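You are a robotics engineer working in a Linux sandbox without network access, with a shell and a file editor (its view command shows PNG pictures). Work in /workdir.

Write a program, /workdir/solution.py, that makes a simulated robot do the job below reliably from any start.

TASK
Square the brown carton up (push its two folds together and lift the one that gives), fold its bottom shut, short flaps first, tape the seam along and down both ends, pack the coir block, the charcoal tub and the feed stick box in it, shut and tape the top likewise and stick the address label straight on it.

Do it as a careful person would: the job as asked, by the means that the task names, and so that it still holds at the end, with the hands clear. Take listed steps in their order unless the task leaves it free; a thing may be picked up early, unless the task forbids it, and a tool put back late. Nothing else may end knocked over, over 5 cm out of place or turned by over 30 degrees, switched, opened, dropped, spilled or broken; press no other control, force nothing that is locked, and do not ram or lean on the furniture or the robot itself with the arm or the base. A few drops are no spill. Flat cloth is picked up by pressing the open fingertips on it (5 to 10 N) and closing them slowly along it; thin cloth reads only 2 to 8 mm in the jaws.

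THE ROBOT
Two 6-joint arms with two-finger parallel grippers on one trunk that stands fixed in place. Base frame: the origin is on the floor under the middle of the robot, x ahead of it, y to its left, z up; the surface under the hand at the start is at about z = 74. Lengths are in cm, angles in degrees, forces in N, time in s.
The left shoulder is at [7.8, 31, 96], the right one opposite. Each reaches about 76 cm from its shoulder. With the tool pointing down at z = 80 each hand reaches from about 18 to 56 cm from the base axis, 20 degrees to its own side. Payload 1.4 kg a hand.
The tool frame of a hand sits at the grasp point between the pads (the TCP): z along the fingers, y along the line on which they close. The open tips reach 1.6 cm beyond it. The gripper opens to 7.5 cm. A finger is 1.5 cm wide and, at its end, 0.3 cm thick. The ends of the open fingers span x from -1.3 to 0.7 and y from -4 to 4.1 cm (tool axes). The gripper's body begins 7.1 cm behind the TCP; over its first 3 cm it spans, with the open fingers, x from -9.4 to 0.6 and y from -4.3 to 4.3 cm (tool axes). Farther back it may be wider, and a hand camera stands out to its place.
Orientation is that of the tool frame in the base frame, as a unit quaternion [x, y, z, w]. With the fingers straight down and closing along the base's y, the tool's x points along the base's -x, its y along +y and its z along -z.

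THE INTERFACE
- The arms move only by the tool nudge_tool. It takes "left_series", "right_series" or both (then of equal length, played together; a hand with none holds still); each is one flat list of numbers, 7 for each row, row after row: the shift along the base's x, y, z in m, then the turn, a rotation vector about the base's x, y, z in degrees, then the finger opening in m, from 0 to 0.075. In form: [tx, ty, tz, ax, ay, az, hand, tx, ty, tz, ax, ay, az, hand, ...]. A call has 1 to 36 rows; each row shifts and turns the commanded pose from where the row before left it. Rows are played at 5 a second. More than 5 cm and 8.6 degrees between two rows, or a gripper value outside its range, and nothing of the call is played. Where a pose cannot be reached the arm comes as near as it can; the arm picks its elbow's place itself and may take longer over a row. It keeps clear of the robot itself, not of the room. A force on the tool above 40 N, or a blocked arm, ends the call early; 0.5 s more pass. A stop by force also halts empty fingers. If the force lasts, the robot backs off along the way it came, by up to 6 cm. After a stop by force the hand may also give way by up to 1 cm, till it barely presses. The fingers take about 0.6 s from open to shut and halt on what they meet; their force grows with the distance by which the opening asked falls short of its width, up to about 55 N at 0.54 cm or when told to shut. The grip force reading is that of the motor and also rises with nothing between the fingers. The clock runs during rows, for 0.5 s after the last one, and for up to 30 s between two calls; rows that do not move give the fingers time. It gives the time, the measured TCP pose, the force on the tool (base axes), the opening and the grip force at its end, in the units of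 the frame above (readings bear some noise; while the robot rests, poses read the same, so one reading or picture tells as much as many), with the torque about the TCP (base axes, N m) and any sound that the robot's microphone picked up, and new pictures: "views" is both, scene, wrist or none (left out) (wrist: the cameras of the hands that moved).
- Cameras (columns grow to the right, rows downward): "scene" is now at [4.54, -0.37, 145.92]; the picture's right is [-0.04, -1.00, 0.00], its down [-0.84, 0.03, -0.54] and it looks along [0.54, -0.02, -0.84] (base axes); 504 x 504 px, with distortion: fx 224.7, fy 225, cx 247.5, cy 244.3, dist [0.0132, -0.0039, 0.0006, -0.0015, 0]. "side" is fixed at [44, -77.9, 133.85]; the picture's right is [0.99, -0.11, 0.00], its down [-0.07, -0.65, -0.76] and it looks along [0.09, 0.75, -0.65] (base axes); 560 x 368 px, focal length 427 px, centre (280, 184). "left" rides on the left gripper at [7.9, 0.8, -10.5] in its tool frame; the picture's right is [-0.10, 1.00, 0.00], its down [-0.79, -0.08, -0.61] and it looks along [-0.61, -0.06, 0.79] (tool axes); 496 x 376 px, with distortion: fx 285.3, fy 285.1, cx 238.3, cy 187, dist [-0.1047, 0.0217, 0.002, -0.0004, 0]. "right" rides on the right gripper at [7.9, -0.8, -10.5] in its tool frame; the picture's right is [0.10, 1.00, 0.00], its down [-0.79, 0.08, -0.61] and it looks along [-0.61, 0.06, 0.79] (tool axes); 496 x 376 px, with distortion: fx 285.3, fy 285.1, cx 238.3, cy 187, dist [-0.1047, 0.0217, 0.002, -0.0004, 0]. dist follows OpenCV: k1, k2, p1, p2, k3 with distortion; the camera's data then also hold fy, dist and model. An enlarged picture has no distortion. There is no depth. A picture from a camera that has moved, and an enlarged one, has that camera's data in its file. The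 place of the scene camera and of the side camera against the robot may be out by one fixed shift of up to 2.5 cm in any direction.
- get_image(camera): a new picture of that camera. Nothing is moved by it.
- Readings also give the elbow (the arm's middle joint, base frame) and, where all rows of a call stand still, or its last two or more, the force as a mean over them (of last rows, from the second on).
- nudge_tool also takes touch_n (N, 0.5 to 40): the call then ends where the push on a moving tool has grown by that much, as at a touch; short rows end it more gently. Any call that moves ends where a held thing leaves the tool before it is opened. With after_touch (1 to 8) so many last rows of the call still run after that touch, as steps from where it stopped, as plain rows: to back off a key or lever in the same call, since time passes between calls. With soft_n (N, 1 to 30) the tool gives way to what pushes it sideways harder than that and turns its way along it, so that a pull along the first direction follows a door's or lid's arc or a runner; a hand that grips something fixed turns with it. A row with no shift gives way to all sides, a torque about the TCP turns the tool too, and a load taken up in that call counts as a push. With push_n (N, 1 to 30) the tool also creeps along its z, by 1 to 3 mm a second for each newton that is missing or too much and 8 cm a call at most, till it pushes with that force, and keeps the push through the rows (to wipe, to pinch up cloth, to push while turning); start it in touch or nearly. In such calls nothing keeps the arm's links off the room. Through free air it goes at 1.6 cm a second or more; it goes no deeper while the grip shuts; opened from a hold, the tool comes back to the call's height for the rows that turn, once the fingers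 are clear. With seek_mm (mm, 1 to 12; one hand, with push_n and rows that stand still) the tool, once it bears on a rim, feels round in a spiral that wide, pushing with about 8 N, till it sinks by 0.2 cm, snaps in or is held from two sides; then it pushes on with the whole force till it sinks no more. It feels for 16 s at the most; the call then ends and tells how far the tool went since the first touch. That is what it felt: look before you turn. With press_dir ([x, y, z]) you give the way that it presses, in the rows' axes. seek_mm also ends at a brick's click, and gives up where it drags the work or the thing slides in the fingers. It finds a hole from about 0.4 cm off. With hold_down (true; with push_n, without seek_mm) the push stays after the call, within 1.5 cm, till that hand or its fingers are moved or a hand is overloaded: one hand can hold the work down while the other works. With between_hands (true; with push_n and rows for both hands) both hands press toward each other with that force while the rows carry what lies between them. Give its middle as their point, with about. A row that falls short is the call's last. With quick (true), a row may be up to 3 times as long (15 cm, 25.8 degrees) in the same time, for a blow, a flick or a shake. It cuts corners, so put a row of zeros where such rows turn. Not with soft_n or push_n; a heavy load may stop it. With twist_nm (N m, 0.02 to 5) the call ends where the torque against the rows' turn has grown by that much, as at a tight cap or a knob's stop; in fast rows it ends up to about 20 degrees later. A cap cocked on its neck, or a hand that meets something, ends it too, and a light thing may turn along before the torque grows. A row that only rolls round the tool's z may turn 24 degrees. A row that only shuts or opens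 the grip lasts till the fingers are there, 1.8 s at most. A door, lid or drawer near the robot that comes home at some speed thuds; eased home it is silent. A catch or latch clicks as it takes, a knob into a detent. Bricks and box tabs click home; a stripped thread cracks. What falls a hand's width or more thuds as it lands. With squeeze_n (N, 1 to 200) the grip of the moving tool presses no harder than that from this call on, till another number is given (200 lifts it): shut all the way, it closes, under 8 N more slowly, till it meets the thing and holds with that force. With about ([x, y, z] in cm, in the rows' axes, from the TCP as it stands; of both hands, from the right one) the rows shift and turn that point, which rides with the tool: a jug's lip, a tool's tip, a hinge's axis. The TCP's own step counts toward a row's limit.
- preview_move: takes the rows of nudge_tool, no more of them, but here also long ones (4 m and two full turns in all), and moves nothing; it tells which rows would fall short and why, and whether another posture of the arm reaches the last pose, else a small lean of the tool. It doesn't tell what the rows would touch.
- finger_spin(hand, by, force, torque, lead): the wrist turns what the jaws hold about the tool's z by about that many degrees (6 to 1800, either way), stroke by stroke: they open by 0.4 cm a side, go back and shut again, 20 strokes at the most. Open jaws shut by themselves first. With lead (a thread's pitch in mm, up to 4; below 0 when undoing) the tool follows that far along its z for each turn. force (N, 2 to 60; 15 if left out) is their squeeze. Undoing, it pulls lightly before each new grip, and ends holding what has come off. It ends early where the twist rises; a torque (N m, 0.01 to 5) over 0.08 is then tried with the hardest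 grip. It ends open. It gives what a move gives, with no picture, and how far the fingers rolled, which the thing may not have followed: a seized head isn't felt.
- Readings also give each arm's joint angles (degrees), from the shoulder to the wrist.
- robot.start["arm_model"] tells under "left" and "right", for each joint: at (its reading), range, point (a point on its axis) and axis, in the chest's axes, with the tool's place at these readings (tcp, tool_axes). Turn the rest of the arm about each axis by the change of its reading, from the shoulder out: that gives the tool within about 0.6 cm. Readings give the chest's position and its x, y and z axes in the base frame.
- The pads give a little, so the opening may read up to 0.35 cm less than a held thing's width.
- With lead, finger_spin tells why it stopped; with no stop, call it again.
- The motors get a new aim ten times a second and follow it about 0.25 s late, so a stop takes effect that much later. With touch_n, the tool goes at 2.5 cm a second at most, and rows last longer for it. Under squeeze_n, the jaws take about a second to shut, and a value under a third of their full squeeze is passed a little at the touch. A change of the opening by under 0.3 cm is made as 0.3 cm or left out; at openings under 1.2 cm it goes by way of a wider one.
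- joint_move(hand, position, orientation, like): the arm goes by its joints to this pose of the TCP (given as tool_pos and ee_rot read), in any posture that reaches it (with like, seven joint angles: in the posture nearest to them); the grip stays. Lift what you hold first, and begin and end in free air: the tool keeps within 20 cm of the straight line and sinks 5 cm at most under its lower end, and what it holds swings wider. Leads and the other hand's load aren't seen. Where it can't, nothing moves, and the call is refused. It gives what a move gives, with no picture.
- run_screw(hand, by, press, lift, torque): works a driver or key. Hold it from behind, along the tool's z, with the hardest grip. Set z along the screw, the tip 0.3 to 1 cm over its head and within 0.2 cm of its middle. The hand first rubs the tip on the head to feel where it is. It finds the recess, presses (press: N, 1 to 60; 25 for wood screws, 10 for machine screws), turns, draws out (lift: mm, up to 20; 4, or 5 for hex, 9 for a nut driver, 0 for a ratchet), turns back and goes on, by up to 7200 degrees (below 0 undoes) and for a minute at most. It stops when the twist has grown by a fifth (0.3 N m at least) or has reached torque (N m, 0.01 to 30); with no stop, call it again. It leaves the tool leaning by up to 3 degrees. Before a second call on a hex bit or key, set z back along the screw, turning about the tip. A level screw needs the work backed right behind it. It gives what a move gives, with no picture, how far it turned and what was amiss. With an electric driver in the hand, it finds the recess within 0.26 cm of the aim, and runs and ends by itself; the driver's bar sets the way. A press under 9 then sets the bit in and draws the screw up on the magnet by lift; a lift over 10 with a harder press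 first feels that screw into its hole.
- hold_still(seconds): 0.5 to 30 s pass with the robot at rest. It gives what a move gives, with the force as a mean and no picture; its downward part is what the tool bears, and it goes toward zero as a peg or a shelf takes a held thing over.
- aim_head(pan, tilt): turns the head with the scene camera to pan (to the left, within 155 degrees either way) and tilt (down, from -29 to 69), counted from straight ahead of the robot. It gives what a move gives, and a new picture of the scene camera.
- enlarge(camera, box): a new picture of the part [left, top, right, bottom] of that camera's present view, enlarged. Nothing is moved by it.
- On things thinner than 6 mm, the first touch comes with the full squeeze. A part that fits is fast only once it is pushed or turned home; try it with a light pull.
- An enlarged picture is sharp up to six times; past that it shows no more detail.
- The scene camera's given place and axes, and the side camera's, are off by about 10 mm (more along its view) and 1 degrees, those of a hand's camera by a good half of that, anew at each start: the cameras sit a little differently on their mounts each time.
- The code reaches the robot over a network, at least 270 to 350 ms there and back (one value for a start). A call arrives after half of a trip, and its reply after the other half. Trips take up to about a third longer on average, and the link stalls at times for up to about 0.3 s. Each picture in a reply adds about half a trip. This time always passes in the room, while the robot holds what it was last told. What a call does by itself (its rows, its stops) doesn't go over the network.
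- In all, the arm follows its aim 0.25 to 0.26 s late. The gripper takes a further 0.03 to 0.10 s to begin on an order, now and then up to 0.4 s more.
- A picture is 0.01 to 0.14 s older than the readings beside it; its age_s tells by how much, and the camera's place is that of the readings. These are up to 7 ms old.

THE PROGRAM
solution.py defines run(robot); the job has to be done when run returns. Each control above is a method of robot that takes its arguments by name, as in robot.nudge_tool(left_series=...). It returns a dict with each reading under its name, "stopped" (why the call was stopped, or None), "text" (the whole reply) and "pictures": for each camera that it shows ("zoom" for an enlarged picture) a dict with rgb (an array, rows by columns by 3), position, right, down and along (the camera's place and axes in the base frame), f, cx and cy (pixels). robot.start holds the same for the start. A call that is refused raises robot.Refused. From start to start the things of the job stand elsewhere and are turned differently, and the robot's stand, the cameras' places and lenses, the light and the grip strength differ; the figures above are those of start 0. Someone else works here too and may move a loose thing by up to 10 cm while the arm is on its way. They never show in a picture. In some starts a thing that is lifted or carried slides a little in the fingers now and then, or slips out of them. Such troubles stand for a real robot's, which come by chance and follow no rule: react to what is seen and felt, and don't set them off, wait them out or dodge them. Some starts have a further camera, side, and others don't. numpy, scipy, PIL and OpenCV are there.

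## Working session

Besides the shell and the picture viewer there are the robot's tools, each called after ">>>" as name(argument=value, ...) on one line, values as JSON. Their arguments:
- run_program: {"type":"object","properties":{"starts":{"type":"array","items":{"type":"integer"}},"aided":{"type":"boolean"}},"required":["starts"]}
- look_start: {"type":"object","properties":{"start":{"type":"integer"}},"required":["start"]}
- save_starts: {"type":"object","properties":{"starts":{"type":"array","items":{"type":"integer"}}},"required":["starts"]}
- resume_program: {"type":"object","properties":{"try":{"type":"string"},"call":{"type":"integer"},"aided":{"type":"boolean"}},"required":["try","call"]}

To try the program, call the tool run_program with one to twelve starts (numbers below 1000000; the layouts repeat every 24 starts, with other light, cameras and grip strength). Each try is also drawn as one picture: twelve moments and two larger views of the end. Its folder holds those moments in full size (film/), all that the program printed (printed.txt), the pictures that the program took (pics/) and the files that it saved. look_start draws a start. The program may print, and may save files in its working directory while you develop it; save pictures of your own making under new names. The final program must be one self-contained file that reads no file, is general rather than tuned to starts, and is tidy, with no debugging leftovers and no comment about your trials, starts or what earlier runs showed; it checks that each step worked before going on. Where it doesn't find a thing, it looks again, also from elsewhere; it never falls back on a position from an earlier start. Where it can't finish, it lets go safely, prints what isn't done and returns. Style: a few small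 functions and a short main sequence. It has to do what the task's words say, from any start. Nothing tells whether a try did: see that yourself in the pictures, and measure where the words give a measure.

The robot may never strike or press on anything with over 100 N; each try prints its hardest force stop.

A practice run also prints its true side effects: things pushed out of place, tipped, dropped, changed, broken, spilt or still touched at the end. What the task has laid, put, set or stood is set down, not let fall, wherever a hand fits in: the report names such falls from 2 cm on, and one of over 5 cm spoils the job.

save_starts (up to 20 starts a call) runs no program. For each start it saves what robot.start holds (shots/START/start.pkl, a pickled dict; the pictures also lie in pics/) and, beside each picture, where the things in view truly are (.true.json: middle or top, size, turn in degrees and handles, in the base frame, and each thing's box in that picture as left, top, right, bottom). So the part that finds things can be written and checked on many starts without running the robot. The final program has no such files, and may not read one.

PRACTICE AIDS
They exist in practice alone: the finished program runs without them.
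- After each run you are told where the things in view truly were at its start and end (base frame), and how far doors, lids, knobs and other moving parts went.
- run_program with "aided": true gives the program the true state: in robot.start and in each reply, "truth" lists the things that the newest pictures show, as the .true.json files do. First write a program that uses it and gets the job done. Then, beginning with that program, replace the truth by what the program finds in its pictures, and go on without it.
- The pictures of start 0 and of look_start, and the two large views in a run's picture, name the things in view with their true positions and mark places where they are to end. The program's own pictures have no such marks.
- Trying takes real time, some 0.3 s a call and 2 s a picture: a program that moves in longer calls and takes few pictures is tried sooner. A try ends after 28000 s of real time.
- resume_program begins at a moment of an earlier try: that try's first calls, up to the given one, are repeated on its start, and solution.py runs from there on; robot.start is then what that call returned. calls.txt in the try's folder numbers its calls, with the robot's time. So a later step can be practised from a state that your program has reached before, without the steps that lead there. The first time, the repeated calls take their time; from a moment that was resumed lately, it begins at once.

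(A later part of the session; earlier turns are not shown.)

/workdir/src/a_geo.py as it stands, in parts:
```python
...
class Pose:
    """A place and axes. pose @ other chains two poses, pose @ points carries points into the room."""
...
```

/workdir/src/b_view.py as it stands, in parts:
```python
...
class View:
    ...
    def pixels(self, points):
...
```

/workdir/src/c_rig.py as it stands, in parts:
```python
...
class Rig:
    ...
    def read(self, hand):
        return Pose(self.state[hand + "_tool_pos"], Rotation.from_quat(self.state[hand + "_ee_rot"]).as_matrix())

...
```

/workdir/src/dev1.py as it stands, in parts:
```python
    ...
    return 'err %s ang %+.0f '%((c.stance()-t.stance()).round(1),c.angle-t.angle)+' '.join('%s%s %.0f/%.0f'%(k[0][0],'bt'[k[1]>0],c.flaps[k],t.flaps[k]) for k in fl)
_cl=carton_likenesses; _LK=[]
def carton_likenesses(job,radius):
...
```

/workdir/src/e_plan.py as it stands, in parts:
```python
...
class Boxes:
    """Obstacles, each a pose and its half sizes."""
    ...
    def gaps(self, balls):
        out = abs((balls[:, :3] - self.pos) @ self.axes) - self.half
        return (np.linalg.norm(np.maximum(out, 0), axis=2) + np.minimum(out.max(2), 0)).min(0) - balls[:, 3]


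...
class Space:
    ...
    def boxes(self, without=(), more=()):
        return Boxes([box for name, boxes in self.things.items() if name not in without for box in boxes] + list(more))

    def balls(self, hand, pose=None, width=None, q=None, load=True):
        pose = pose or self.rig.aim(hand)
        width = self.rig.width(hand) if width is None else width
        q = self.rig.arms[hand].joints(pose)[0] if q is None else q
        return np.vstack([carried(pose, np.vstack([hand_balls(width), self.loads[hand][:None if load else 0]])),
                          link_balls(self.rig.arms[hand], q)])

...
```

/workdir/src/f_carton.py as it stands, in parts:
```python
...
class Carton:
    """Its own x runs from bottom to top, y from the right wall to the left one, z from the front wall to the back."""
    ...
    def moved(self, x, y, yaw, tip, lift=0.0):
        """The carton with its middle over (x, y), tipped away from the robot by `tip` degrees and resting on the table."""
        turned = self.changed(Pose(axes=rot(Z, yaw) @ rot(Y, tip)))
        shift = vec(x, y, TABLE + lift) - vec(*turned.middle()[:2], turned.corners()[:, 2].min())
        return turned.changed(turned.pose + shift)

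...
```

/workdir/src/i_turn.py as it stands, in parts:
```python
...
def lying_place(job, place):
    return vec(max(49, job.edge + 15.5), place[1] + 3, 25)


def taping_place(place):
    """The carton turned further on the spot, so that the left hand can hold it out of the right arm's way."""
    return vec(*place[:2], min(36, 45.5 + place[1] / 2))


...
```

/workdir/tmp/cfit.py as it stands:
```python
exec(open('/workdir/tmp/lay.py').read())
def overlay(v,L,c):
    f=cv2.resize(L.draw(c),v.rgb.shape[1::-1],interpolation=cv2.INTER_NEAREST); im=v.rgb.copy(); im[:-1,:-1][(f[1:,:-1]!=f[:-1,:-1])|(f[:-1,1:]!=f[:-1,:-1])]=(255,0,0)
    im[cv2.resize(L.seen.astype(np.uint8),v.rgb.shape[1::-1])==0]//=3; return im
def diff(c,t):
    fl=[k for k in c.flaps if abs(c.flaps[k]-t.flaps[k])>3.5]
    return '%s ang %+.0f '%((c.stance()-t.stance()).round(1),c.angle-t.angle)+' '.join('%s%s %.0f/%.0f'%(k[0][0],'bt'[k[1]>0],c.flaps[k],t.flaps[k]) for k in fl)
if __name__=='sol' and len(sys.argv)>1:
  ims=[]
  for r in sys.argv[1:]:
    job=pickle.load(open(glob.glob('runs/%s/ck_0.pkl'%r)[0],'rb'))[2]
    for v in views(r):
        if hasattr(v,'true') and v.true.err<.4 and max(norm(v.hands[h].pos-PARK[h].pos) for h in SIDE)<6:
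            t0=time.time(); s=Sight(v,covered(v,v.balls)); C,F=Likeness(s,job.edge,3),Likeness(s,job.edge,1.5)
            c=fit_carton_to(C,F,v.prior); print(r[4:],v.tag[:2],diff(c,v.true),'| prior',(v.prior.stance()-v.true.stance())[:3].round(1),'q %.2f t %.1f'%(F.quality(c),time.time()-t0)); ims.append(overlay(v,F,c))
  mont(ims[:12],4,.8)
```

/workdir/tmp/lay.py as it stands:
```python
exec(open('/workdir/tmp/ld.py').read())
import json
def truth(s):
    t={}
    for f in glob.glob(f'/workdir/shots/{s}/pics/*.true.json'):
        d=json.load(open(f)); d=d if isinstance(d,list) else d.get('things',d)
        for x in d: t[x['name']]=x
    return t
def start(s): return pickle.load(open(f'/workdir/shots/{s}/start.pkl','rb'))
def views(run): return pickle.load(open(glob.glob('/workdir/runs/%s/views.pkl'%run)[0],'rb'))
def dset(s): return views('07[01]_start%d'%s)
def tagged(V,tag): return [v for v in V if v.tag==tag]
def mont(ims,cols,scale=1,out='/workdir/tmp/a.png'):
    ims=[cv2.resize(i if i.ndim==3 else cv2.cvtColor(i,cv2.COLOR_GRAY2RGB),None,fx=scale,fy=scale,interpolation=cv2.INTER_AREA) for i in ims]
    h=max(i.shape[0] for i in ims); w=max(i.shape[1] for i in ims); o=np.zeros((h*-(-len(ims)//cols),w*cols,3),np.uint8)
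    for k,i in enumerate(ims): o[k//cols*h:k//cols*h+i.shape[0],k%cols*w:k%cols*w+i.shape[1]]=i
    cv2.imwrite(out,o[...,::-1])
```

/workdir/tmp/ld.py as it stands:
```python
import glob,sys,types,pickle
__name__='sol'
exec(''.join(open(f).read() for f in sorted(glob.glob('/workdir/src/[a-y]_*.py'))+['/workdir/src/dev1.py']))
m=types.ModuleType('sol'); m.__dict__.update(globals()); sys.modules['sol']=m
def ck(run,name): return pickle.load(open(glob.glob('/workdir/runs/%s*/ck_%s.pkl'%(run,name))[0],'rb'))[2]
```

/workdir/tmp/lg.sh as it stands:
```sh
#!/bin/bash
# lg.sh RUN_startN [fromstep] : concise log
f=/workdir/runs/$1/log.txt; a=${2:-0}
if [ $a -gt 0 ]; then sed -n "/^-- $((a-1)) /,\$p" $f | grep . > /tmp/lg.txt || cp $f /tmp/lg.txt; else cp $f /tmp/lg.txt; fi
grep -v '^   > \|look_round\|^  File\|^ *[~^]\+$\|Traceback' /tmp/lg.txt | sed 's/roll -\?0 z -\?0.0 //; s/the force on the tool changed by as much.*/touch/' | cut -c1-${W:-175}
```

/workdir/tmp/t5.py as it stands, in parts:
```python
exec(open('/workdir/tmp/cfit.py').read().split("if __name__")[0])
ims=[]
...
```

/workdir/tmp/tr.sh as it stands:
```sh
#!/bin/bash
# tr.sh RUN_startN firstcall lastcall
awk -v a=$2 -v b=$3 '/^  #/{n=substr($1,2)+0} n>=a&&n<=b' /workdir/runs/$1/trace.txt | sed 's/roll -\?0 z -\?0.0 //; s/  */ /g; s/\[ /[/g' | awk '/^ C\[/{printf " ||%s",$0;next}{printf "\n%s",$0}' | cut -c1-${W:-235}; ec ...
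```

```bash
cd /workdir; cat > tmp/fitv.py <<'E'
"""fitv.py RUN_startN call1 call2: the carton views with the fit drawn in"""
exec(open('/workdir/tmp/cfit.py').read().split("if __name__")[0])
V=[v for v in views(sys.argv[1]) if int(sys.argv[2])<=v.call<=int(sys.argv[3]) and 'carton_lik' in v.tag and getattr(v,'fit',None) is not None]
ims=[]
for v in V:
    im=v.rgb.copy()
    for pose,half in v.fit.boxes():
        c=pose@(half*[(1,1,0),(1,-1,0),(-1,-1,0),(-1,1,0)]); cv2.polylines(im,[np.int32(v.pixels(c))],True,(0,255,255),1)
    cv2.putText(im,'%d'%v.call,(3,14),0,.5,(255,255,0),1); ims.append(im)
n=len(ims); print(n); mont(ims[:9],min(n,2 if n<5 else 3),1.2 if n<5 else .85)
E
python tmp/fitv.py 093_start117 120 215
```

```text
7
```

View /workdir/tmp/a.png

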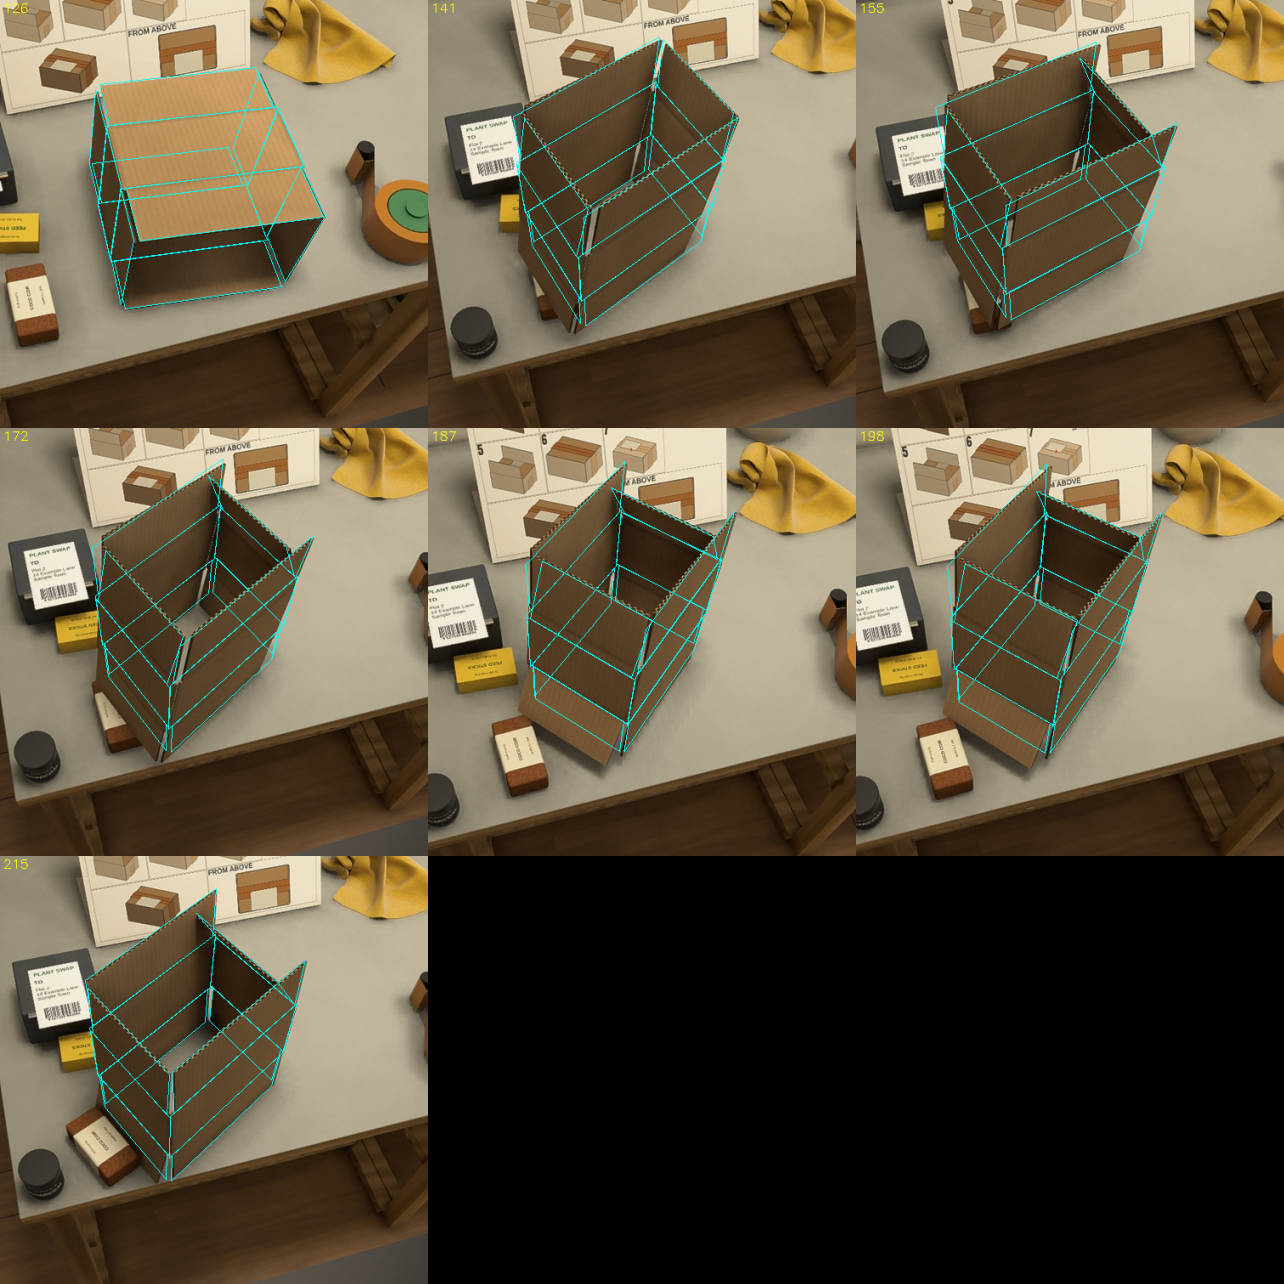

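```bash
cd /workdir; grep -H "make room for the carton" runs/09[123]_*/log.txt | sed 's/runs.//; s/.log.txt: *> make room for the carton//' | awk '{n=$1; sub(/.*start/,"",n); print n%24, $0}' | sort -n | cut -c1-100; grep -A1 "stand the carton up" runs/093_start117/log.txt runs/091_start93/log.txt | cut -c1-200; W=220 tmp/tr.sh 091_start93 100 160 | grep stand_up | cut -c1-200
```

```text
0 091_start96 43.0 -23 28 room 9.0 0s
0 093_start120 43.0 -23 28 room 8.9 0s
1 091_start97 43.0 -23 28 room 8.1 0s
1 093_start121 43.0 -23 28 room 7.8 0s
2 091_start98 43.0 -21 28 room 10.6 0s
2 093_start122 43.0 -21 28 room 11.1 0s
3 091_start99 43.0 -21 28 room 15.0 0s
3 093_start123 43.0 -21 28 room 15.2 0s
4 091_start100 43.0 -25 28 room 6.2 0s
4 093_start124 43.0 -25 28 room 6.3 0s
5 091_start101 43.0 -21 28 room 11.4 0s
5 093_start125 43.0 -21 28 room 11.4 0s
6 091_start102 43.0 -21 28 room 5.2 0s
6 093_start126 43.0 -21 28 room 5.4 0s
7 092_start103 43.0 -25 28 room 3.5 0s
8 092_start104 43.0 -25 28 room 5.5 0s
9 092_start105 43.0 -21 28 room 2.3 0s
10 092_start106 43.0 -25 28 room 8.1 0s
11 092_start107 43.0 -25 28 room 6.6 0s
12 092_start108 43.0 -21 28 room 14.6 0s
13 092_start109 43.0 -21 28 room 4.5 0s
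14 092_start110 43.0 -21 28 room 9.8 0s
15 092_start111 43.0 -21 28 room 7.4 0s
16 092_start112 47.5 -23 28 room 8.9 0s
17 092_start113 43.0 -21 28 room 0.3 0s
18 092_start114 43.0 -23 28 room 8.1 0s
19 091_start91 43.0 -25 28 room 7.0 0s
19 093_start115 43.0 -25 28 room 7.0 0s
20 091_start92 47.5 -21 28 room 8.0 0s
20 093_start116 47.75 -21 28 room 8.2 0s
21 091_start93 47.25 -25 28 room 2.1 0s
21 093_start117 47.75 -19 28 room -0.7 0s
22 091_start94 43.0 -25 28 room 3.5 0s
22 093_start118 43.0 -25 28 room 3.5 0s
23 091_start95 47.25 -25 28 room 1.9 0s
23 093_start119 47.25 -25 28 room 1.7 0s
runs/093_start117/log.txt:   > stand the carton up left -4 -60 -1 room 2.0 0s
runs/093_start117/log.txt-    saw C[ 48.9 -18.1  23.7  90. ] roll 0 z 0.0 ang 81 bb=2 fb=-4 lb=12 q0.64 SEARCHED no truth
--
runs/091_start93/log.txt:   > stand the carton up left -8 -60 -1 room 2.4 0s
runs/091_start93/log.txt-    saw C[ 45.5 -25.   28.   90. ] roll 0 z 0.0 ang 86 bb=-9 rb=-3 q0.87  err [-0.   0.4 -1.5 -0. ] ang +2 rb -3/0
```

```bash
cd /workdir; cat src/f_carton.py; cat src/l_pack.py
```

```text
# ---------------------------------------------------------------- the carton

LENGTH, WIDTH, HEIGHT, CARD = 22.0, 15.0, 10.2, 0.3
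LONG, SHORT = ("front", "back"), ("left", "right")
BOTTOM, TOP = -1, 1
CUBE = np.array([(x, y, z) for x in (-1, 1) for y in (-1, 1) for z in (-1, 1)])


class Carton:
    """Its own x runs from bottom to top, y from the right wall to the left one, z from the front wall to the back."""

    def __init__(self, pose, angle=2.0, flaps=None):
        self.pose, self.angle = pose, angle
        self.flaps = dict(flaps or {(wall, end): 0.0 for wall in LONG + SHORT for end in (BOTTOM, TOP)})

    def changed(self, pose=None, angle=None, flaps=()):
        return Carton(pose or self.pose, self.angle if angle is None else angle, {**self.flaps, **dict(flaps)})

    def wall(self, name):
        """The middle of a wall's inner face, with x to the top and z outwards."""
        slant = WIDTH / 2 * vec(0, -cos(self.angle), sin(self.angle))
        across = vec(0, sin(self.angle), cos(self.angle))
        middle, out = {"front": (0 * Z, -Z), "back": (2 * slant, Z), "left": (slant + Y * LENGTH / 2, across),
                       "right": (slant - Y * LENGTH / 2, -across)}[name]
        return self.pose @ Pose(middle + Z * CARD, np.column_stack([X, cross(out, X), out]))

    def flap(self, name, end, angle=None):
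        """The middle of a flap's crease, with x along the flap to its free edge and z outwards."""
        angle = self.flaps[name, end] if angle is None else angle
        crease = HEIGHT / 2 - (0.4 if name in SHORT else 0)
        return self.wall(name) @ placed(vec(end * crease, 0, CARD / 2), rot(Z, 90 - 90 * end) @ rot(Y, angle), Z * CARD / 2)

    def panels(self):
        panels = {}
        for name, span, depth in [(name, LENGTH, 7.6) for name in LONG] + [(name, WIDTH, 7.6) for name in SHORT]:
            height = HEIGHT / 2 - (0.4 if name in SHORT else 0)
            panels[name] = self.wall(name) @ Pose(Z * CARD / 2), vec(height, (span + CARD) / 2, CARD / 2)
            for end in (BOTTOM, TOP):
                panels[name, end] = (self.flap(name, end) @ Pose((depth / 2, 0, CARD / 2)),
                                     vec(depth / 2, span / 2 - 0.35, CARD / 2))
        return panels

    def boxes(self, without=()):
        return [box for name, box in self.panels().items() if name not in without]

    def balls(self):
        grid = np.array(list(product(np.linspace(-1, 1, 3), np.linspace(-1, 1, 7), [0])))
        return np.vstack([carried(pose, np.column_stack([grid * half, grid[:, 2] + 0.3])) for pose, half in self.boxes()])

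    def corners(self):
        return np.vstack([pose @ (CUBE * half) for pose, half in self.boxes()])

    def middle(self):
        return (self.wall("front").pos + self.wall("back").pos) / 2

    def moved(self, x, y, yaw, tip, lift=0.0):
        """The carton with its middle over (x, y), tipped away from the robot by `tip` degrees and resting on the table."""
        turned = self.changed(Pose(axes=rot(Z, yaw) @ rot(Y, tip)))
        shift = vec(x, y, TABLE + lift) - vec(*turned.middle()[:2], turned.corners()[:, 2].min())
        return turned.changed(turned.pose + shift)

    def stance(self):
        """Where its middle is, how it is turned and how far it is tipped."""
        yaw = bearing(self.pose.axes[:, 1]) - 90
        up = rot(Z, -yaw) @ self.pose.axes[:, 2]
        return vec(*self.middle()[:2], yaw, wrap(np.degrees(np.arctan2(up[0], up[2])) - 135) + 135)


# ---------------------------------------------------------------- packing

# The hand only just fits into the carton, and the short flaps need room to be overbent.
# Per thing: the grasp's offset and tilt; where along the carton it goes in and ends; its place across.
PACKING = {COIR: (2.5, 15, 0, 0, 0.6), FEED: (-2.8, 20, 5.5, 6.6, -1.7), TUB: (0, 11, 2.6, 0.9, -1.6)}
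FLOOR, RIM = 0.75, 17.8


def good_grip(name, along, tilt, lean=0):
    """The tool pose on one of the goods, its camera towards the thing's x and raised by the tilt."""
    return Pose((along, 0, SIZES[name][2] - 0.3), rot(X, lean) @ tool_axes(vec(sin(tilt), 0, -cos(tilt)), X))


def good_balls(name):
    radius = SIZES[name].min() / 2
    return np.array([(*(SIZES[name] / 2 - radius) * (x, y, z) + Z * SIZES[name][2] / 2, radius + 0.3)
                     for x in (-1, 0, 1) for y in (-1, 1) for z in (-1, 1)])


def like_poses(name, pose):
    return [pose @ Pose(axes=rot(Z, yaw)) for yaw in range(0, 360, 15 if name == TUB else 180)]


def opening(name):
    return SIZES[name][1] + 2


def grasp_rooms(job, hand, name, pose):
    boxes = job.space.boxes([name])
    yield job.space.room(hand, pose, boxes, opening(name), touch=(pose.pos - Z * 2, 3.2))
    yield job.space.room(hand, pose + Z * 6, boxes, opening(name))


def take_good(job, hand, name, pose, grip):
    job.park(other_hand(hand))
    pick_up(job, hand, name, pose, grip, good_balls(name), SIZES[name][1], opening(name), 16)


def let_go(job, hand, width):
    job.rig.set_grip(hand, width, squeeze_n=200)
    job.release(hand)


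def set_down(job, hand, place):
    name, grip = job.held[hand]
    job.space.travel(hand, place @ grip + Z * 6, speed=3)
    job.rig.move({hand: place @ grip + Z * (0.1 + 2 * abs(grip.axes[2, 1]))}, speed=0.8, rest=1)
    let_go(job, hand, opening(name))
    job.put(name, place)
    job.rig.move({hand: place @ grip + Z * 6}, speed=1.5)
    job.park(hand)
    locate(job, name)


def table_room(job, name, place, lift=0):
    """The room round one of the goods at a place, up to the other things and to where the table is known to be."""
    leftmost = max((home @ box @ (CUBE * half))[:, 1].max() for thing, home in job.homes.items()
                   for box, half in KINDS[thing].boxes)
    balls = carried(place + Z * lift, good_balls(name))
    return min(job.space.boxes([name, "table"]).gaps(balls).min() - 0.5,
               (balls[:, 0] - balls[:, 3]).min() - job.edge, leftmost - balls[:, 1].max())


def put_aside(job, hand):
    """Sets the thing in this hand down where it was taken, or as near to there as there is room."""
    name, grip = job.held[hand]
    places = [job.places[name] @ level(0, 0, yaw, 0) + vec(x, y, 0)
              for x, y, yaw in product(range(-8, 9, 2), range(-4, 13, 2), (0, -20, 20))]
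    rooms = lambda place: chain([table_room(job, name, place) + 1], grasp_rooms(job, hand, name, place @ grip))
    set_down(job, hand, job.space.best(places, rooms, "set the %s down" % name,
                                       lambda place: place.gap(job.places[name]) @ vec(0.1, 0.01), 0.8, -0.3))


def near_places(job, name):
    """Free places on the table where the right hand could take one of the goods as packing needs."""
    grip, rated = good_grip(name, *PACKING[name][:2]), []
    for x, y, yaw in product(np.arange(job.edge + 4, 54, 2), range(12, -16, -2), range(0, 360, 20)):
        place = level(x, y, yaw)
        if job.rig.arms["right"].joints(place @ grip)[1] > 3 and table_room(job, name, place) > 0.6:
            rated.append((min(2.2, table_room(job, name, place), *grasp_rooms(job, "right", name, place @ grip)), place))
    best = max([1.0] + [room for room, _ in rated])
    return [place for room, place in rated if room > best - 0.4]


def drag_clear(job, name):
    """A fingertip presses on one of the goods and draws it out of a place where the fingers can't get round it."""
    rig, space, start = job.rig, job.space, job.places[name]
    room = lambda shift, lift: table_room(job, name, start + shift, lift)
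    shifts = [heading(angle) * length for angle, length in product(range(0, 360, 15), (3, 5, 7))]
    shift = space.best(shifts, lambda shift: (room(shift, 0) + 2, room(shift, 4), 9 * (room(shift / 2, 0) - min(1, room(0, 0))) + 6),
                       "draw the %s clear" % name, lambda shift: norm(shift) / 10, 6)
    way = lambda axes: [touching(start @ (Z * SIZES[name][2]) + shift * part, axes, Z) for part in (0, 0.5, 1)]
    boxes = space.boxes([name])
    hand, axes = space.best(product(SIDE, tips_first(tool_turns(48, 12))),
                            lambda o: (space.room(o[0], pose, boxes, SHUT) for pose in way(o[1])),
                            "draw the %s clear" % name, lambda o: 3 + 3 * o[1][2, 2])
    job.park(other_hand(hand))
    space.travel(hand, drawn_back(way(axes)[0], 2), width=SHUT)
    lower = rig.touch(hand, axes[:, 2], 3.5).pos - way(axes)[0].pos
    rig.move({hand: [job.press(hand, pose + Z * lower[2], unit(shift) * pull - Z * 6)
                     for pose, pull in zip(way(axes), (0, 3, 3))]}, speed=0.6, rest=1)
    rig.move({hand: [rig.pose(hand), rig.pose(hand) + Z * 3]}, speed=1)
    job.put(name, start + shift)
    job.park(hand)
    locate(job, name)


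def bring_near(job, name):
    """Sets one of the goods down where the right hand can take it as packing needs."""
    grasps = [(hand, pose, good_grip(name, 0, tilt, lean), abs(tilt + 10) / 60 + abs(lean) / 25) for hand, pose, tilt, lean
              in product(SIDE, like_poses(name, job.places[name]), range(-55, 11, 8), range(-16, 17, 8))]
    grasps = [(*o[:3], o[3] - min(1.5, *grasp_rooms(job, o[0], name, o[1] @ o[2]))) for o in grasps
              if all(room > 0.5 for room in grasp_rooms(job, o[0], name, o[1] @ o[2]))]
    if not grasps:
        return drag_clear(job, name)
    free = near_places(job, name)
    places = [end for place in free[::1 + len(free) // 30] for end in like_poses(name, place)[::2 if name == TUB else 1]]
    (hand, pose, grip, _), place = job.space.best(
        product(sorted(grasps, key=lambda o: o[3])[:40], places), lambda o: grasp_rooms(job, o[0][0], name, o[1] @ o[0][2]),
        "bring the %s near" % name, lambda o: o[0][3] + norm(o[1].pos - o[0][1].pos) / 60, 1.5)
    take_good(job, hand, name, pose, grip)
    set_down(job, hand, place)


def lean_inside(across, more=0):
    """Leans the hand so that its wrist motor keeps clear of the far flap."""
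    return rot(Y, -3.5 * (across + 2.7) - more)


def way_in(carton, name, side, slant):
    """The thing's poses from above the flaps down to its place; side is the end that the hand's camera faces."""
    _, _, entry, end, across = PACKING[name]
    floor, (_, width, height) = level(*carton.stance()[:3]), SIZES[name]
    stops = [(entry, 0, RIM + 2, slant), (entry, 0, RIM - height, slant / 2), (entry, 0, RIM - height - 5, 0),
             (entry, across, FLOOR + 4.5, 0), (entry, across, FLOOR + 0.9, 0), (end, across, FLOOR + 0.6, 0),
             (end, across, FLOOR, 0)]
    return [floor @ placed(vec(a, s * side, z + height + abs(lean_inside(a, more)[0, 2]) * width / 2),
                           lean_inside(a, more) @ rot(Z, 90 * side), Z * height) for s, a, z, more in stops]


def push_aside(job, side):
    """The shut fingers, still inside the carton, push the coir block against the far wall."""
    floor = level(*job.carton.stance()[:3])
    axes = rot(Z, 90 * side) @ good_grip(COIR, 0, 7).axes
    at = lambda across, height: floor @ Pose((across, 1.2 * side, FLOOR + height), lean_inside(across) @ axes)
    job.rig.move({"right": at(0, 6.5)}, speed=1.5)
    job.rig.set_grip("right", SHUT)
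    job.rig.feel("right", [at(-3.6, 6.5), at(-3.6, 3), at(1.8, 3)], 1, 15)
    job.rig.move({"right": [job.rig.pose("right").towards(at(-3.6, 3), 0.25) + Z / 2, at(0, 6.5)]}, speed=1)


def open_for_packing(job):
    """Sees to it that the carton stands upright in its place, with no flap leaning over its mouth."""
    turn_to(job, 270)
    with suppress(NoWay):
        shift_to(job, job.bay, 4, 7)
    for flap in product(LONG + SHORT, [TOP]):
        if job.carton.flaps[flap] > 10:
            with suppress(NoWay):
                crease(job, flap, [-job.carton.flaps[flap]])


def pack(job, name, side):
    rig, space, grip = job.rig, job.space, good_grip(name, *PACKING[name][:2])
    rooms = lambda pose: grasp_rooms(job, "right", name, pose @ grip)
    open_for_packing(job)
    locate(job, name)
    for enough in (1, 0.6, 0.3):
        if max(min(rooms(pose)) for pose in like_poses(name, job.places[name])) < enough:
            bring_near(job, name)
    pose = space.best(like_poses(name, job.places[name]), rooms, "take the " + name)
    take_good(job, "right", name, pose, grip)
    width, boxes = SIZES[name][1] + 0.9, space.boxes()
    slant = space.best(range(0, 41, 6), lambda slant: (space.room("right", pose @ grip, boxes, width)
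                                                       for pose in way_in(job.carton, name, side, slant)[:2]),
                       "pack the " + name, lambda slant: slant / 40, 1.2, -0.2)
    way = [pose @ grip for pose in way_in(job.carton, name, side, slant)]
    space.travel("right", way[0], speed=3, rest=1)
    confirm_carton(job)
    if not rig.feel("right", way[1:], 1, 15) and rig.pose("right").pos[2] > way[-1].pos[2] + 1.5:
        raise Failed("the %s did not go down into the carton" % name)
    if abs(rig.width("right") - SIZES[name][1]) > 0.6:
        raise Failed("the %s slipped" % name)
    let_go(job, "right", width)
    rig.move({"right": way[-1] + Z * 2.5}, speed=1.5)
    if name == COIR:
        push_aside(job, side)
    rig.move({"right": way[2::-1]}, speed=1.5)
    see_carton(job)
```

```bash
cd /workdir; cat tmp/lay.py | head -30; cat > tmp/wp.py <<'E'
exec(open('/workdir/tmp/lay.py').read())
for run in sys.argv[1:]:
    job=ck(run,2); sq=Carton(Pose(),90); print(run,'edge',job.edge,{k:np.round(v.pos[:2],1).tolist() for k,v in job.places.items()})
    names=[n for n in job.space.things if n not in('carton','table')]
    for place in product(np.arange(max(43, job.edge + 13), 50.6, 1.5)[:3], range(-27, -16, 2), [28]):
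        out=[]
        for C in (sq.moved(*place,90),sq.moved(*taping_place(place),90),sq.moved(*lying_place(job,place),180)):
            g={n:Boxes(job.space.things[n]).gaps(C.balls()).min() for n in names}; s=sorted(g,key=g.get)[:2]
            out.append(' '.join('%s %.1f'%(str(n)[:6],g[n]) for n in s))
        print('  ',np.round(place[:2],1),' | '.join(out))
E
python tmp/wp.py 093_start117 092_start113 | cut -c1-200
```

```text
exec(open('/workdir/tmp/ld.py').read())
import json
def truth(s):
    t={}
    for f in glob.glob(f'/workdir/shots/{s}/pics/*.true.json'):
        d=json.load(open(f)); d=d if isinstance(d,list) else d.get('things',d)
        for x in d: t[x['name']]=x
    return t
def start(s): return pickle.load(open(f'/workdir/shots/{s}/start.pkl','rb'))
def views(run): return pickle.load(open(glob.glob('/workdir/runs/%s/views.pkl'%run)[0],'rb'))
def dset(s): return views('07[01]_start%d'%s)
def tagged(V,tag): return [v for v in V if v.tag==tag]
def mont(ims,cols,scale=1,out='/workdir/tmp/a.png'):
    ims=[cv2.resize(i if i.ndim==3 else cv2.cvtColor(i,cv2.COLOR_GRAY2RGB),None,fx=scale,fy=scale,interpolation=cv2.INTER_AREA) for i in ims]
    h=max(i.shape[0] for i in ims); w=max(i.shape[1] for i in ims); o=np.zeros((h*-(-len(ims)//cols),w*cols,3),np.uint8)
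    for k,i in enumerate(ims): o[k//cols*h:k//cols*h+i.shape[0],k%cols*w:k%cols*w+i.shape[1]]=i
    cv2.imwrite(out,o[...,::-1])
093_start117 edge 34.75 {'coir block': [44.0, -7.5], 'feed stick box': [56.1, -6.8], 'charcoal tub': [38.4, 3.8], 'tape gun': [40.3, -63.2], 'address label': [64.3, -3.5]}
   [ 47.8 -27. ] coir b 3.0 feed s 4.6 | coir b 3.1 feed s 5.2 | feed s -0.9 coir b 1.5
   [ 47.8 -25. ] coir b 1.0 feed s 3.3 | coir b 1.1 feed s 4.3 | feed s -0.9 coir b 0.6
   [ 47.8 -23. ] coir b -0.3 feed s 2.9 | coir b -0.7 feed s 3.3 | feed s -0.9 coir b -0.6
   [ 47.8 -21. ] coir b -0.7 feed s 1.4 | coir b -0.7 feed s 2.5 | coir b -1.2 feed s -0.4
   [ 47.8 -19. ] coir b -0.7 feed s 1.5 | coir b -0.7 feed s 1.3 | coir b -1.2 feed s -0.4
   [ 47.8 -17. ] coir b -0.7 feed s -0.3 | coir b -0.7 feed s 0.7 | coir b -1.2 feed s -0.4
   [ 49.2 -27. ] coir b 3.4 feed s 3.8 | coir b 3.1 feed s 4.2 | feed s -0.9 coir b 1.5
   [ 49.2 -25. ] coir b 1.7 feed s 2.1 | coir b 1.0 feed s 2.9 | feed s -0.9 coir b 0.6
   [ 49.2 -23. ] coir b 0.2 feed s 1.4 | coir b -0.2 feed s 2.5 | feed s -0.9 coir b -0.6
   [ 49.2 -21. ] coir b -0.7 feed s 0.5 | coir b -0.7 feed s 1.0 | coir b -1.2 feed s -0.4
   [ 49.2 -19. ] coir b -0.7 feed s 0.0 | coir b -0.7 feed s 0.8 | coir b -1.2 feed s -0.4
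   [ 49.2 -17. ] coir b -0.7 feed s -0.3 | coir b -0.7 feed s -0.3 | coir b -1.2 feed s -0.4
092_start113 edge 19.5 {'coir block': [24.1, 11.0], 'feed stick box': [34.2, 12.2], 'charcoal tub': [22.4, 22.1], 'tape gun': [32.3, -63.3], 'address label': [44.2, 14.7]}
   [ 43. -27.] poster 7.2 tape g 15.7 | poster 6.8 tape g 15.8 | poster -2.7 tape g 16.9
   [ 43. -25.] poster 7.2 tape g 17.6 | poster 6.7 tape g 17.8 | poster -2.7 addres 17.8
   [ 43. -23.] poster 7.2 addres 17.2 | poster 6.7 addres 17.1 | poster -2.7 addres 15.9
   [ 43. -21.] poster 7.2 addres 15.2 | poster 6.6 addres 15.1 | poster -2.7 addres 14.1
   [ 43. -19.] poster 7.2 addres 13.2 | poster 6.5 addres 13.1 | poster -2.7 addres 12.2
   [ 43. -17.] poster 7.2 addres 11.3 | poster 6.5 addres 11.1 | poster -2.7 addres 10.4
   [ 44.5 -27. ] poster 5.7 tape g 16.1 | poster 5.4 tape g 16.2 | poster -2.7 tape g 16.9
   [ 44.5 -25. ] poster 5.7 tape g 18.0 | poster 5.3 tape g 18.1 | poster -2.7 addres 17.8
   [ 44.5 -23. ] poster 5.7 addres 17.4 | poster 5.2 addres 17.2 | poster -2.7 addres 15.9
   [ 44.5 -21. ] poster 5.7 addres 15.4 | poster 5.1 addres 15.1 | poster -2.7 addres 14.1
   [ 44.5 -19. ] poster 5.7 addres 13.5 | poster 5.1 addres 13.1 | poster -2.7 addres 12.2
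   [ 44.5 -17. ] poster 5.7 addres 11.5 | poster 5.1 addres 11.1 | poster -2.7 addres 10.4
   [ 46. -27.] poster 4.3 tape g 16.2 | poster 3.9 tape g 16.0 | poster -2.7 tape g 16.9
   [ 46. -25.] poster 4.3 tape g 18.1 | poster 3.8 tape g 18.0 | poster -2.7 addres 17.8
   [ 46. -23.] poster 4.3 addres 17.7 | poster 3.8 addres 17.3 | poster -2.7 addres 15.9
   [ 46. -21.] poster 4.3 addres 15.7 | poster 3.7 addres 15.3 | poster -2.7 addres 14.1
   [ 46. -19.] poster 4.3 addres 13.8 | poster 3.6 addres 13.3 | poster -2.7 addres 12.2
   [ 46. -17.] poster 4.3 addres 11.9 | poster 3.6 addres 11.3 | poster -2.7 addres 10.4
```

```bash
cd /workdir; tmp/lg.sh 093_start123 0 | grep -B6 -A6 "46 N" | cut -c1-190 | head -24; grep -B4 -A3 "46 N" runs/093_start123/trace.txt | sed 's/  */ /g' | cut -c1-200 | head -16; tmp/lg.sh 093_start119 0 | grep -B7 -A5 "too high" | cut -c1-170;  tmp/lg.sh 093_start122 0 | grep -B3 -A4 "^Trouble" | cut -c1-170
```

```text
    confirm:1144  tape g P(52.4,-37.1,74.0;1) err [ 0.1 -0.1] 0
    locate:1102  tape g P(38.9,-63.7,74.0;37) err [ 0.1 -0.4] 2
-- 1 lay the tape gun ready done, call 62, t 202, real 400
    again P(46.4,-4.9,74.0;4) P(46.2,-4.7,74.0;4)
    again P(46.4,-4.9,74.0;4) P(46.3,-4.7,74.0;4)
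    saw C[ 47.3 -10.9   2.8   0. ] ang 31  q0.96  no truth
  !! #88 bend_square:1531 _mv2. ['stopped in row 18 (left hand): the force on the tool passed its limit at 46 N (the readings are from after the stop); the commanded pose is n
Trouble: a move was stopped in row 18 (left hand): the force on the tool passed its limit at 46 N (the readings are from after the stop).
  !! #90 withdraw:878 _mv2. ['stopped in row 4 (right hand): the held thing left the tool; the commanded pose is now the measured one']
    saw C[ 47.3 -12.4   1.9   0. ] ang 29  q0.97  no truth
    saw C[ 47.3 -11.8   1.3   0. ] ang 86  q0.95  no truth
-- 2 square the carton up done, call 112, t 354, real 675
    saw C[ 42.9 -20.1  27.1  90. ] ang 81 bb=-3 q0.90  err [ 0.1  0.  -0.3  0.1] ang +0 
-- 3 stand it bottom up done, call 125, t 394, real 756
 #87 t282 bend_square:1528 _mv2. L tip[45.4 6. 75.3] lag[-0. -0.2 -0. ] F[ 0. 0. -1.] w0.00 R tip[ 46.9 -26.5 81.7] lag[-0.2 0. -0.1] F[ 5. -2. -0.] w3.00
 C[ 47.2 -10.8 2.7 -0.1] roll 0 z 0.0 ang 31 
 #88 t287 bend_square:1531 _mv2. L tip[46.4 2.7 75.6] lag[0. 0. 0.] F[2. 5. 3.] w0.00 R tip[ 46.7 -24.6 88.5] lag[0. 0. 0.] F[-4. -7. 4.] w3.07
 C[ 47.7 -11.9 0.7 0. ] roll -7 z 0.0 ang 48 
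 !! #88 bend_square:1531 _mv2. ['stopped in row 18 (left hand): the force on the tool passed its limit at 46 N (the readings are from after the stop); the commanded pose is now the measured one']
Trouble: a move was stopped in row 18 (left hand): the force on the tool passed its limit at 46 N (the readings are from after the stop).
 #89 t288 back_off:2419 let_. L tip[46.4 3. 75.3] lag[-0.1 0.4 -0.3] F[-0. 7. 4.] w1.47
 C[ 47.7 -12. 0.8 -0. ] roll -6 z 0.1 ang 52 
 #90 t290 withdraw:878 _mv2. L tip[45.3 3.5 79.4] lag[0. 0. 0.] F[ 1. -1. 0.] w1.49
    saw C[ 45.3 -25.5  29.4  90. ] ang 86 bb=-6 fb=-2 rb=-2 q0.96  err [-0.4 -0.1  0.3 -0. ] ang +0 
-- 3 stand it bottom up done, call 123, t 394, real 746
    saw C[ 45.6 -25.3  29.5  90. ] ang 86 bb=-6 fb=-2 lb=22 rb=-3 q0.96  err [-0.4 -0.1 -0.2  0.1] ang +1 
    saw C[ 45.4 -25.   30.5  90. ] ang 86 bb=-5 fb=-2 lb=21 rb=18 q0.95  err [-0.3 -0.1 -0.2  0.1] ang +1 
    JAM [array([-6.,  9., 17.]), array([ 3., -9., 27.])]
    saw C[ 45.4 -24.7  31.2  90. ] ang 87 bb=-6 fb=-3 lb=46 rb=37 q0.95  err [-0.3 -0.1 -0.1 -0. ] ang +1 
    saw C[ 45.  -24.5  28.5  90. ] ang 88 bb=-6 fb=-2 lb=96 rb=37 q0.95  err [-0.4 -0.1 -0.6  0. ] ang +1 
Trouble: a short flap stands too high.
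    saw C[ 45.  -24.4  28.6  90. ] ang 88 bb=-6 fb=-3 lb=97 rb=37 q0.94  err [-0.4 -0.  -0.6  0.1] ang +1 
    saw C[ 44.7 -23.7  28.2  90. ] ang 88 bb=-6 fb=-3 lb=90 rb=50 q0.92  err [-0.3 -0.2 -0.8  0.1] ang +1 rb 50/53
  !! #188 overbend:1799 set_. ['stopped in row 2 (right hand): the held thing left the tool; the commanded pose is now the measured one']
    saw C[ 45. -24.  29.  90.] ang 88 bb=-6 fb=-3 lb=87 rb=89 q0.93  err [-0.3 -0.1 -0.6 -0. ] ang +0 rb 89/93
-- 4 fold the bottom's short flaps done, call 194, t 695, real 1389
    locate:1102  tape g P(46.0,-42.6,74.0;11) err [-0.  0.] -1
    confirm:1144  tape g P(45.9,-43.0,74.0;13) err [-0.1 -0.4] 1
  !! #57 leave_gun:1869 trav. ['stopped in row 9 (right hand): the held thing left the tool; the commanded pose is now the measured one']
Trouble: a move was stopped in row 9 (right hand): the held thing left the tool.
    locate:1102  tape g P(43.9,-52.4,74.0;22) err [-0.1  0.1] -1
    confirm:1144  tape g P(43.9,-52.7,74.0;24) err [-0.1 -0.2] 1
    confirm:1144  tape g P(43.8,-52.9,74.0;24) err [-0.2 -0.4] 1
    locate:1102  tape g P(38.1,-62.7,74.0;35) err [-0.1  0.2] 1
--
    confirm:1144  tape g P(38.0,-63.6,74.0;34) err [-0.3 -0.4] 0
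    confirm:1144  tape g P(37.9,-63.7,74.0;34) err [-0.4 -0.5] -0
  !! #553 tape_seam:2097 trav. ['stopped in row 5 (right hand): the held thing left the tool; the commanded pose is now the measured one']
Trouble: a move was stopped in row 5 (right hand): the held thing left the tool.
    saw C[ 43.5 -20.2  30.8 270. ] ang 88 bb=90 fb=90 lb=90 rb=90 bt=46 ft=48 lt=90 rt=89 q0.85  err [-0.1 -0.2  0.5  0. ] ang +0 
    saw C[ 43.5 -19.9  31.7 270. ] ang 88 bb=90 fb=90 lb=90 rb=90 bt=45 ft=48 lt=90 rt=89 q0.87  err [-0.2 -0.1  0.6  0.1] ang +1 
    locate:1102  tape g P(37.6,-68.3,74.0;50) err [0.1 0.1] 0
    locate:1102  tape g P(37.5,-68.2,74.0;51) err [-0.   0.2] 1
```

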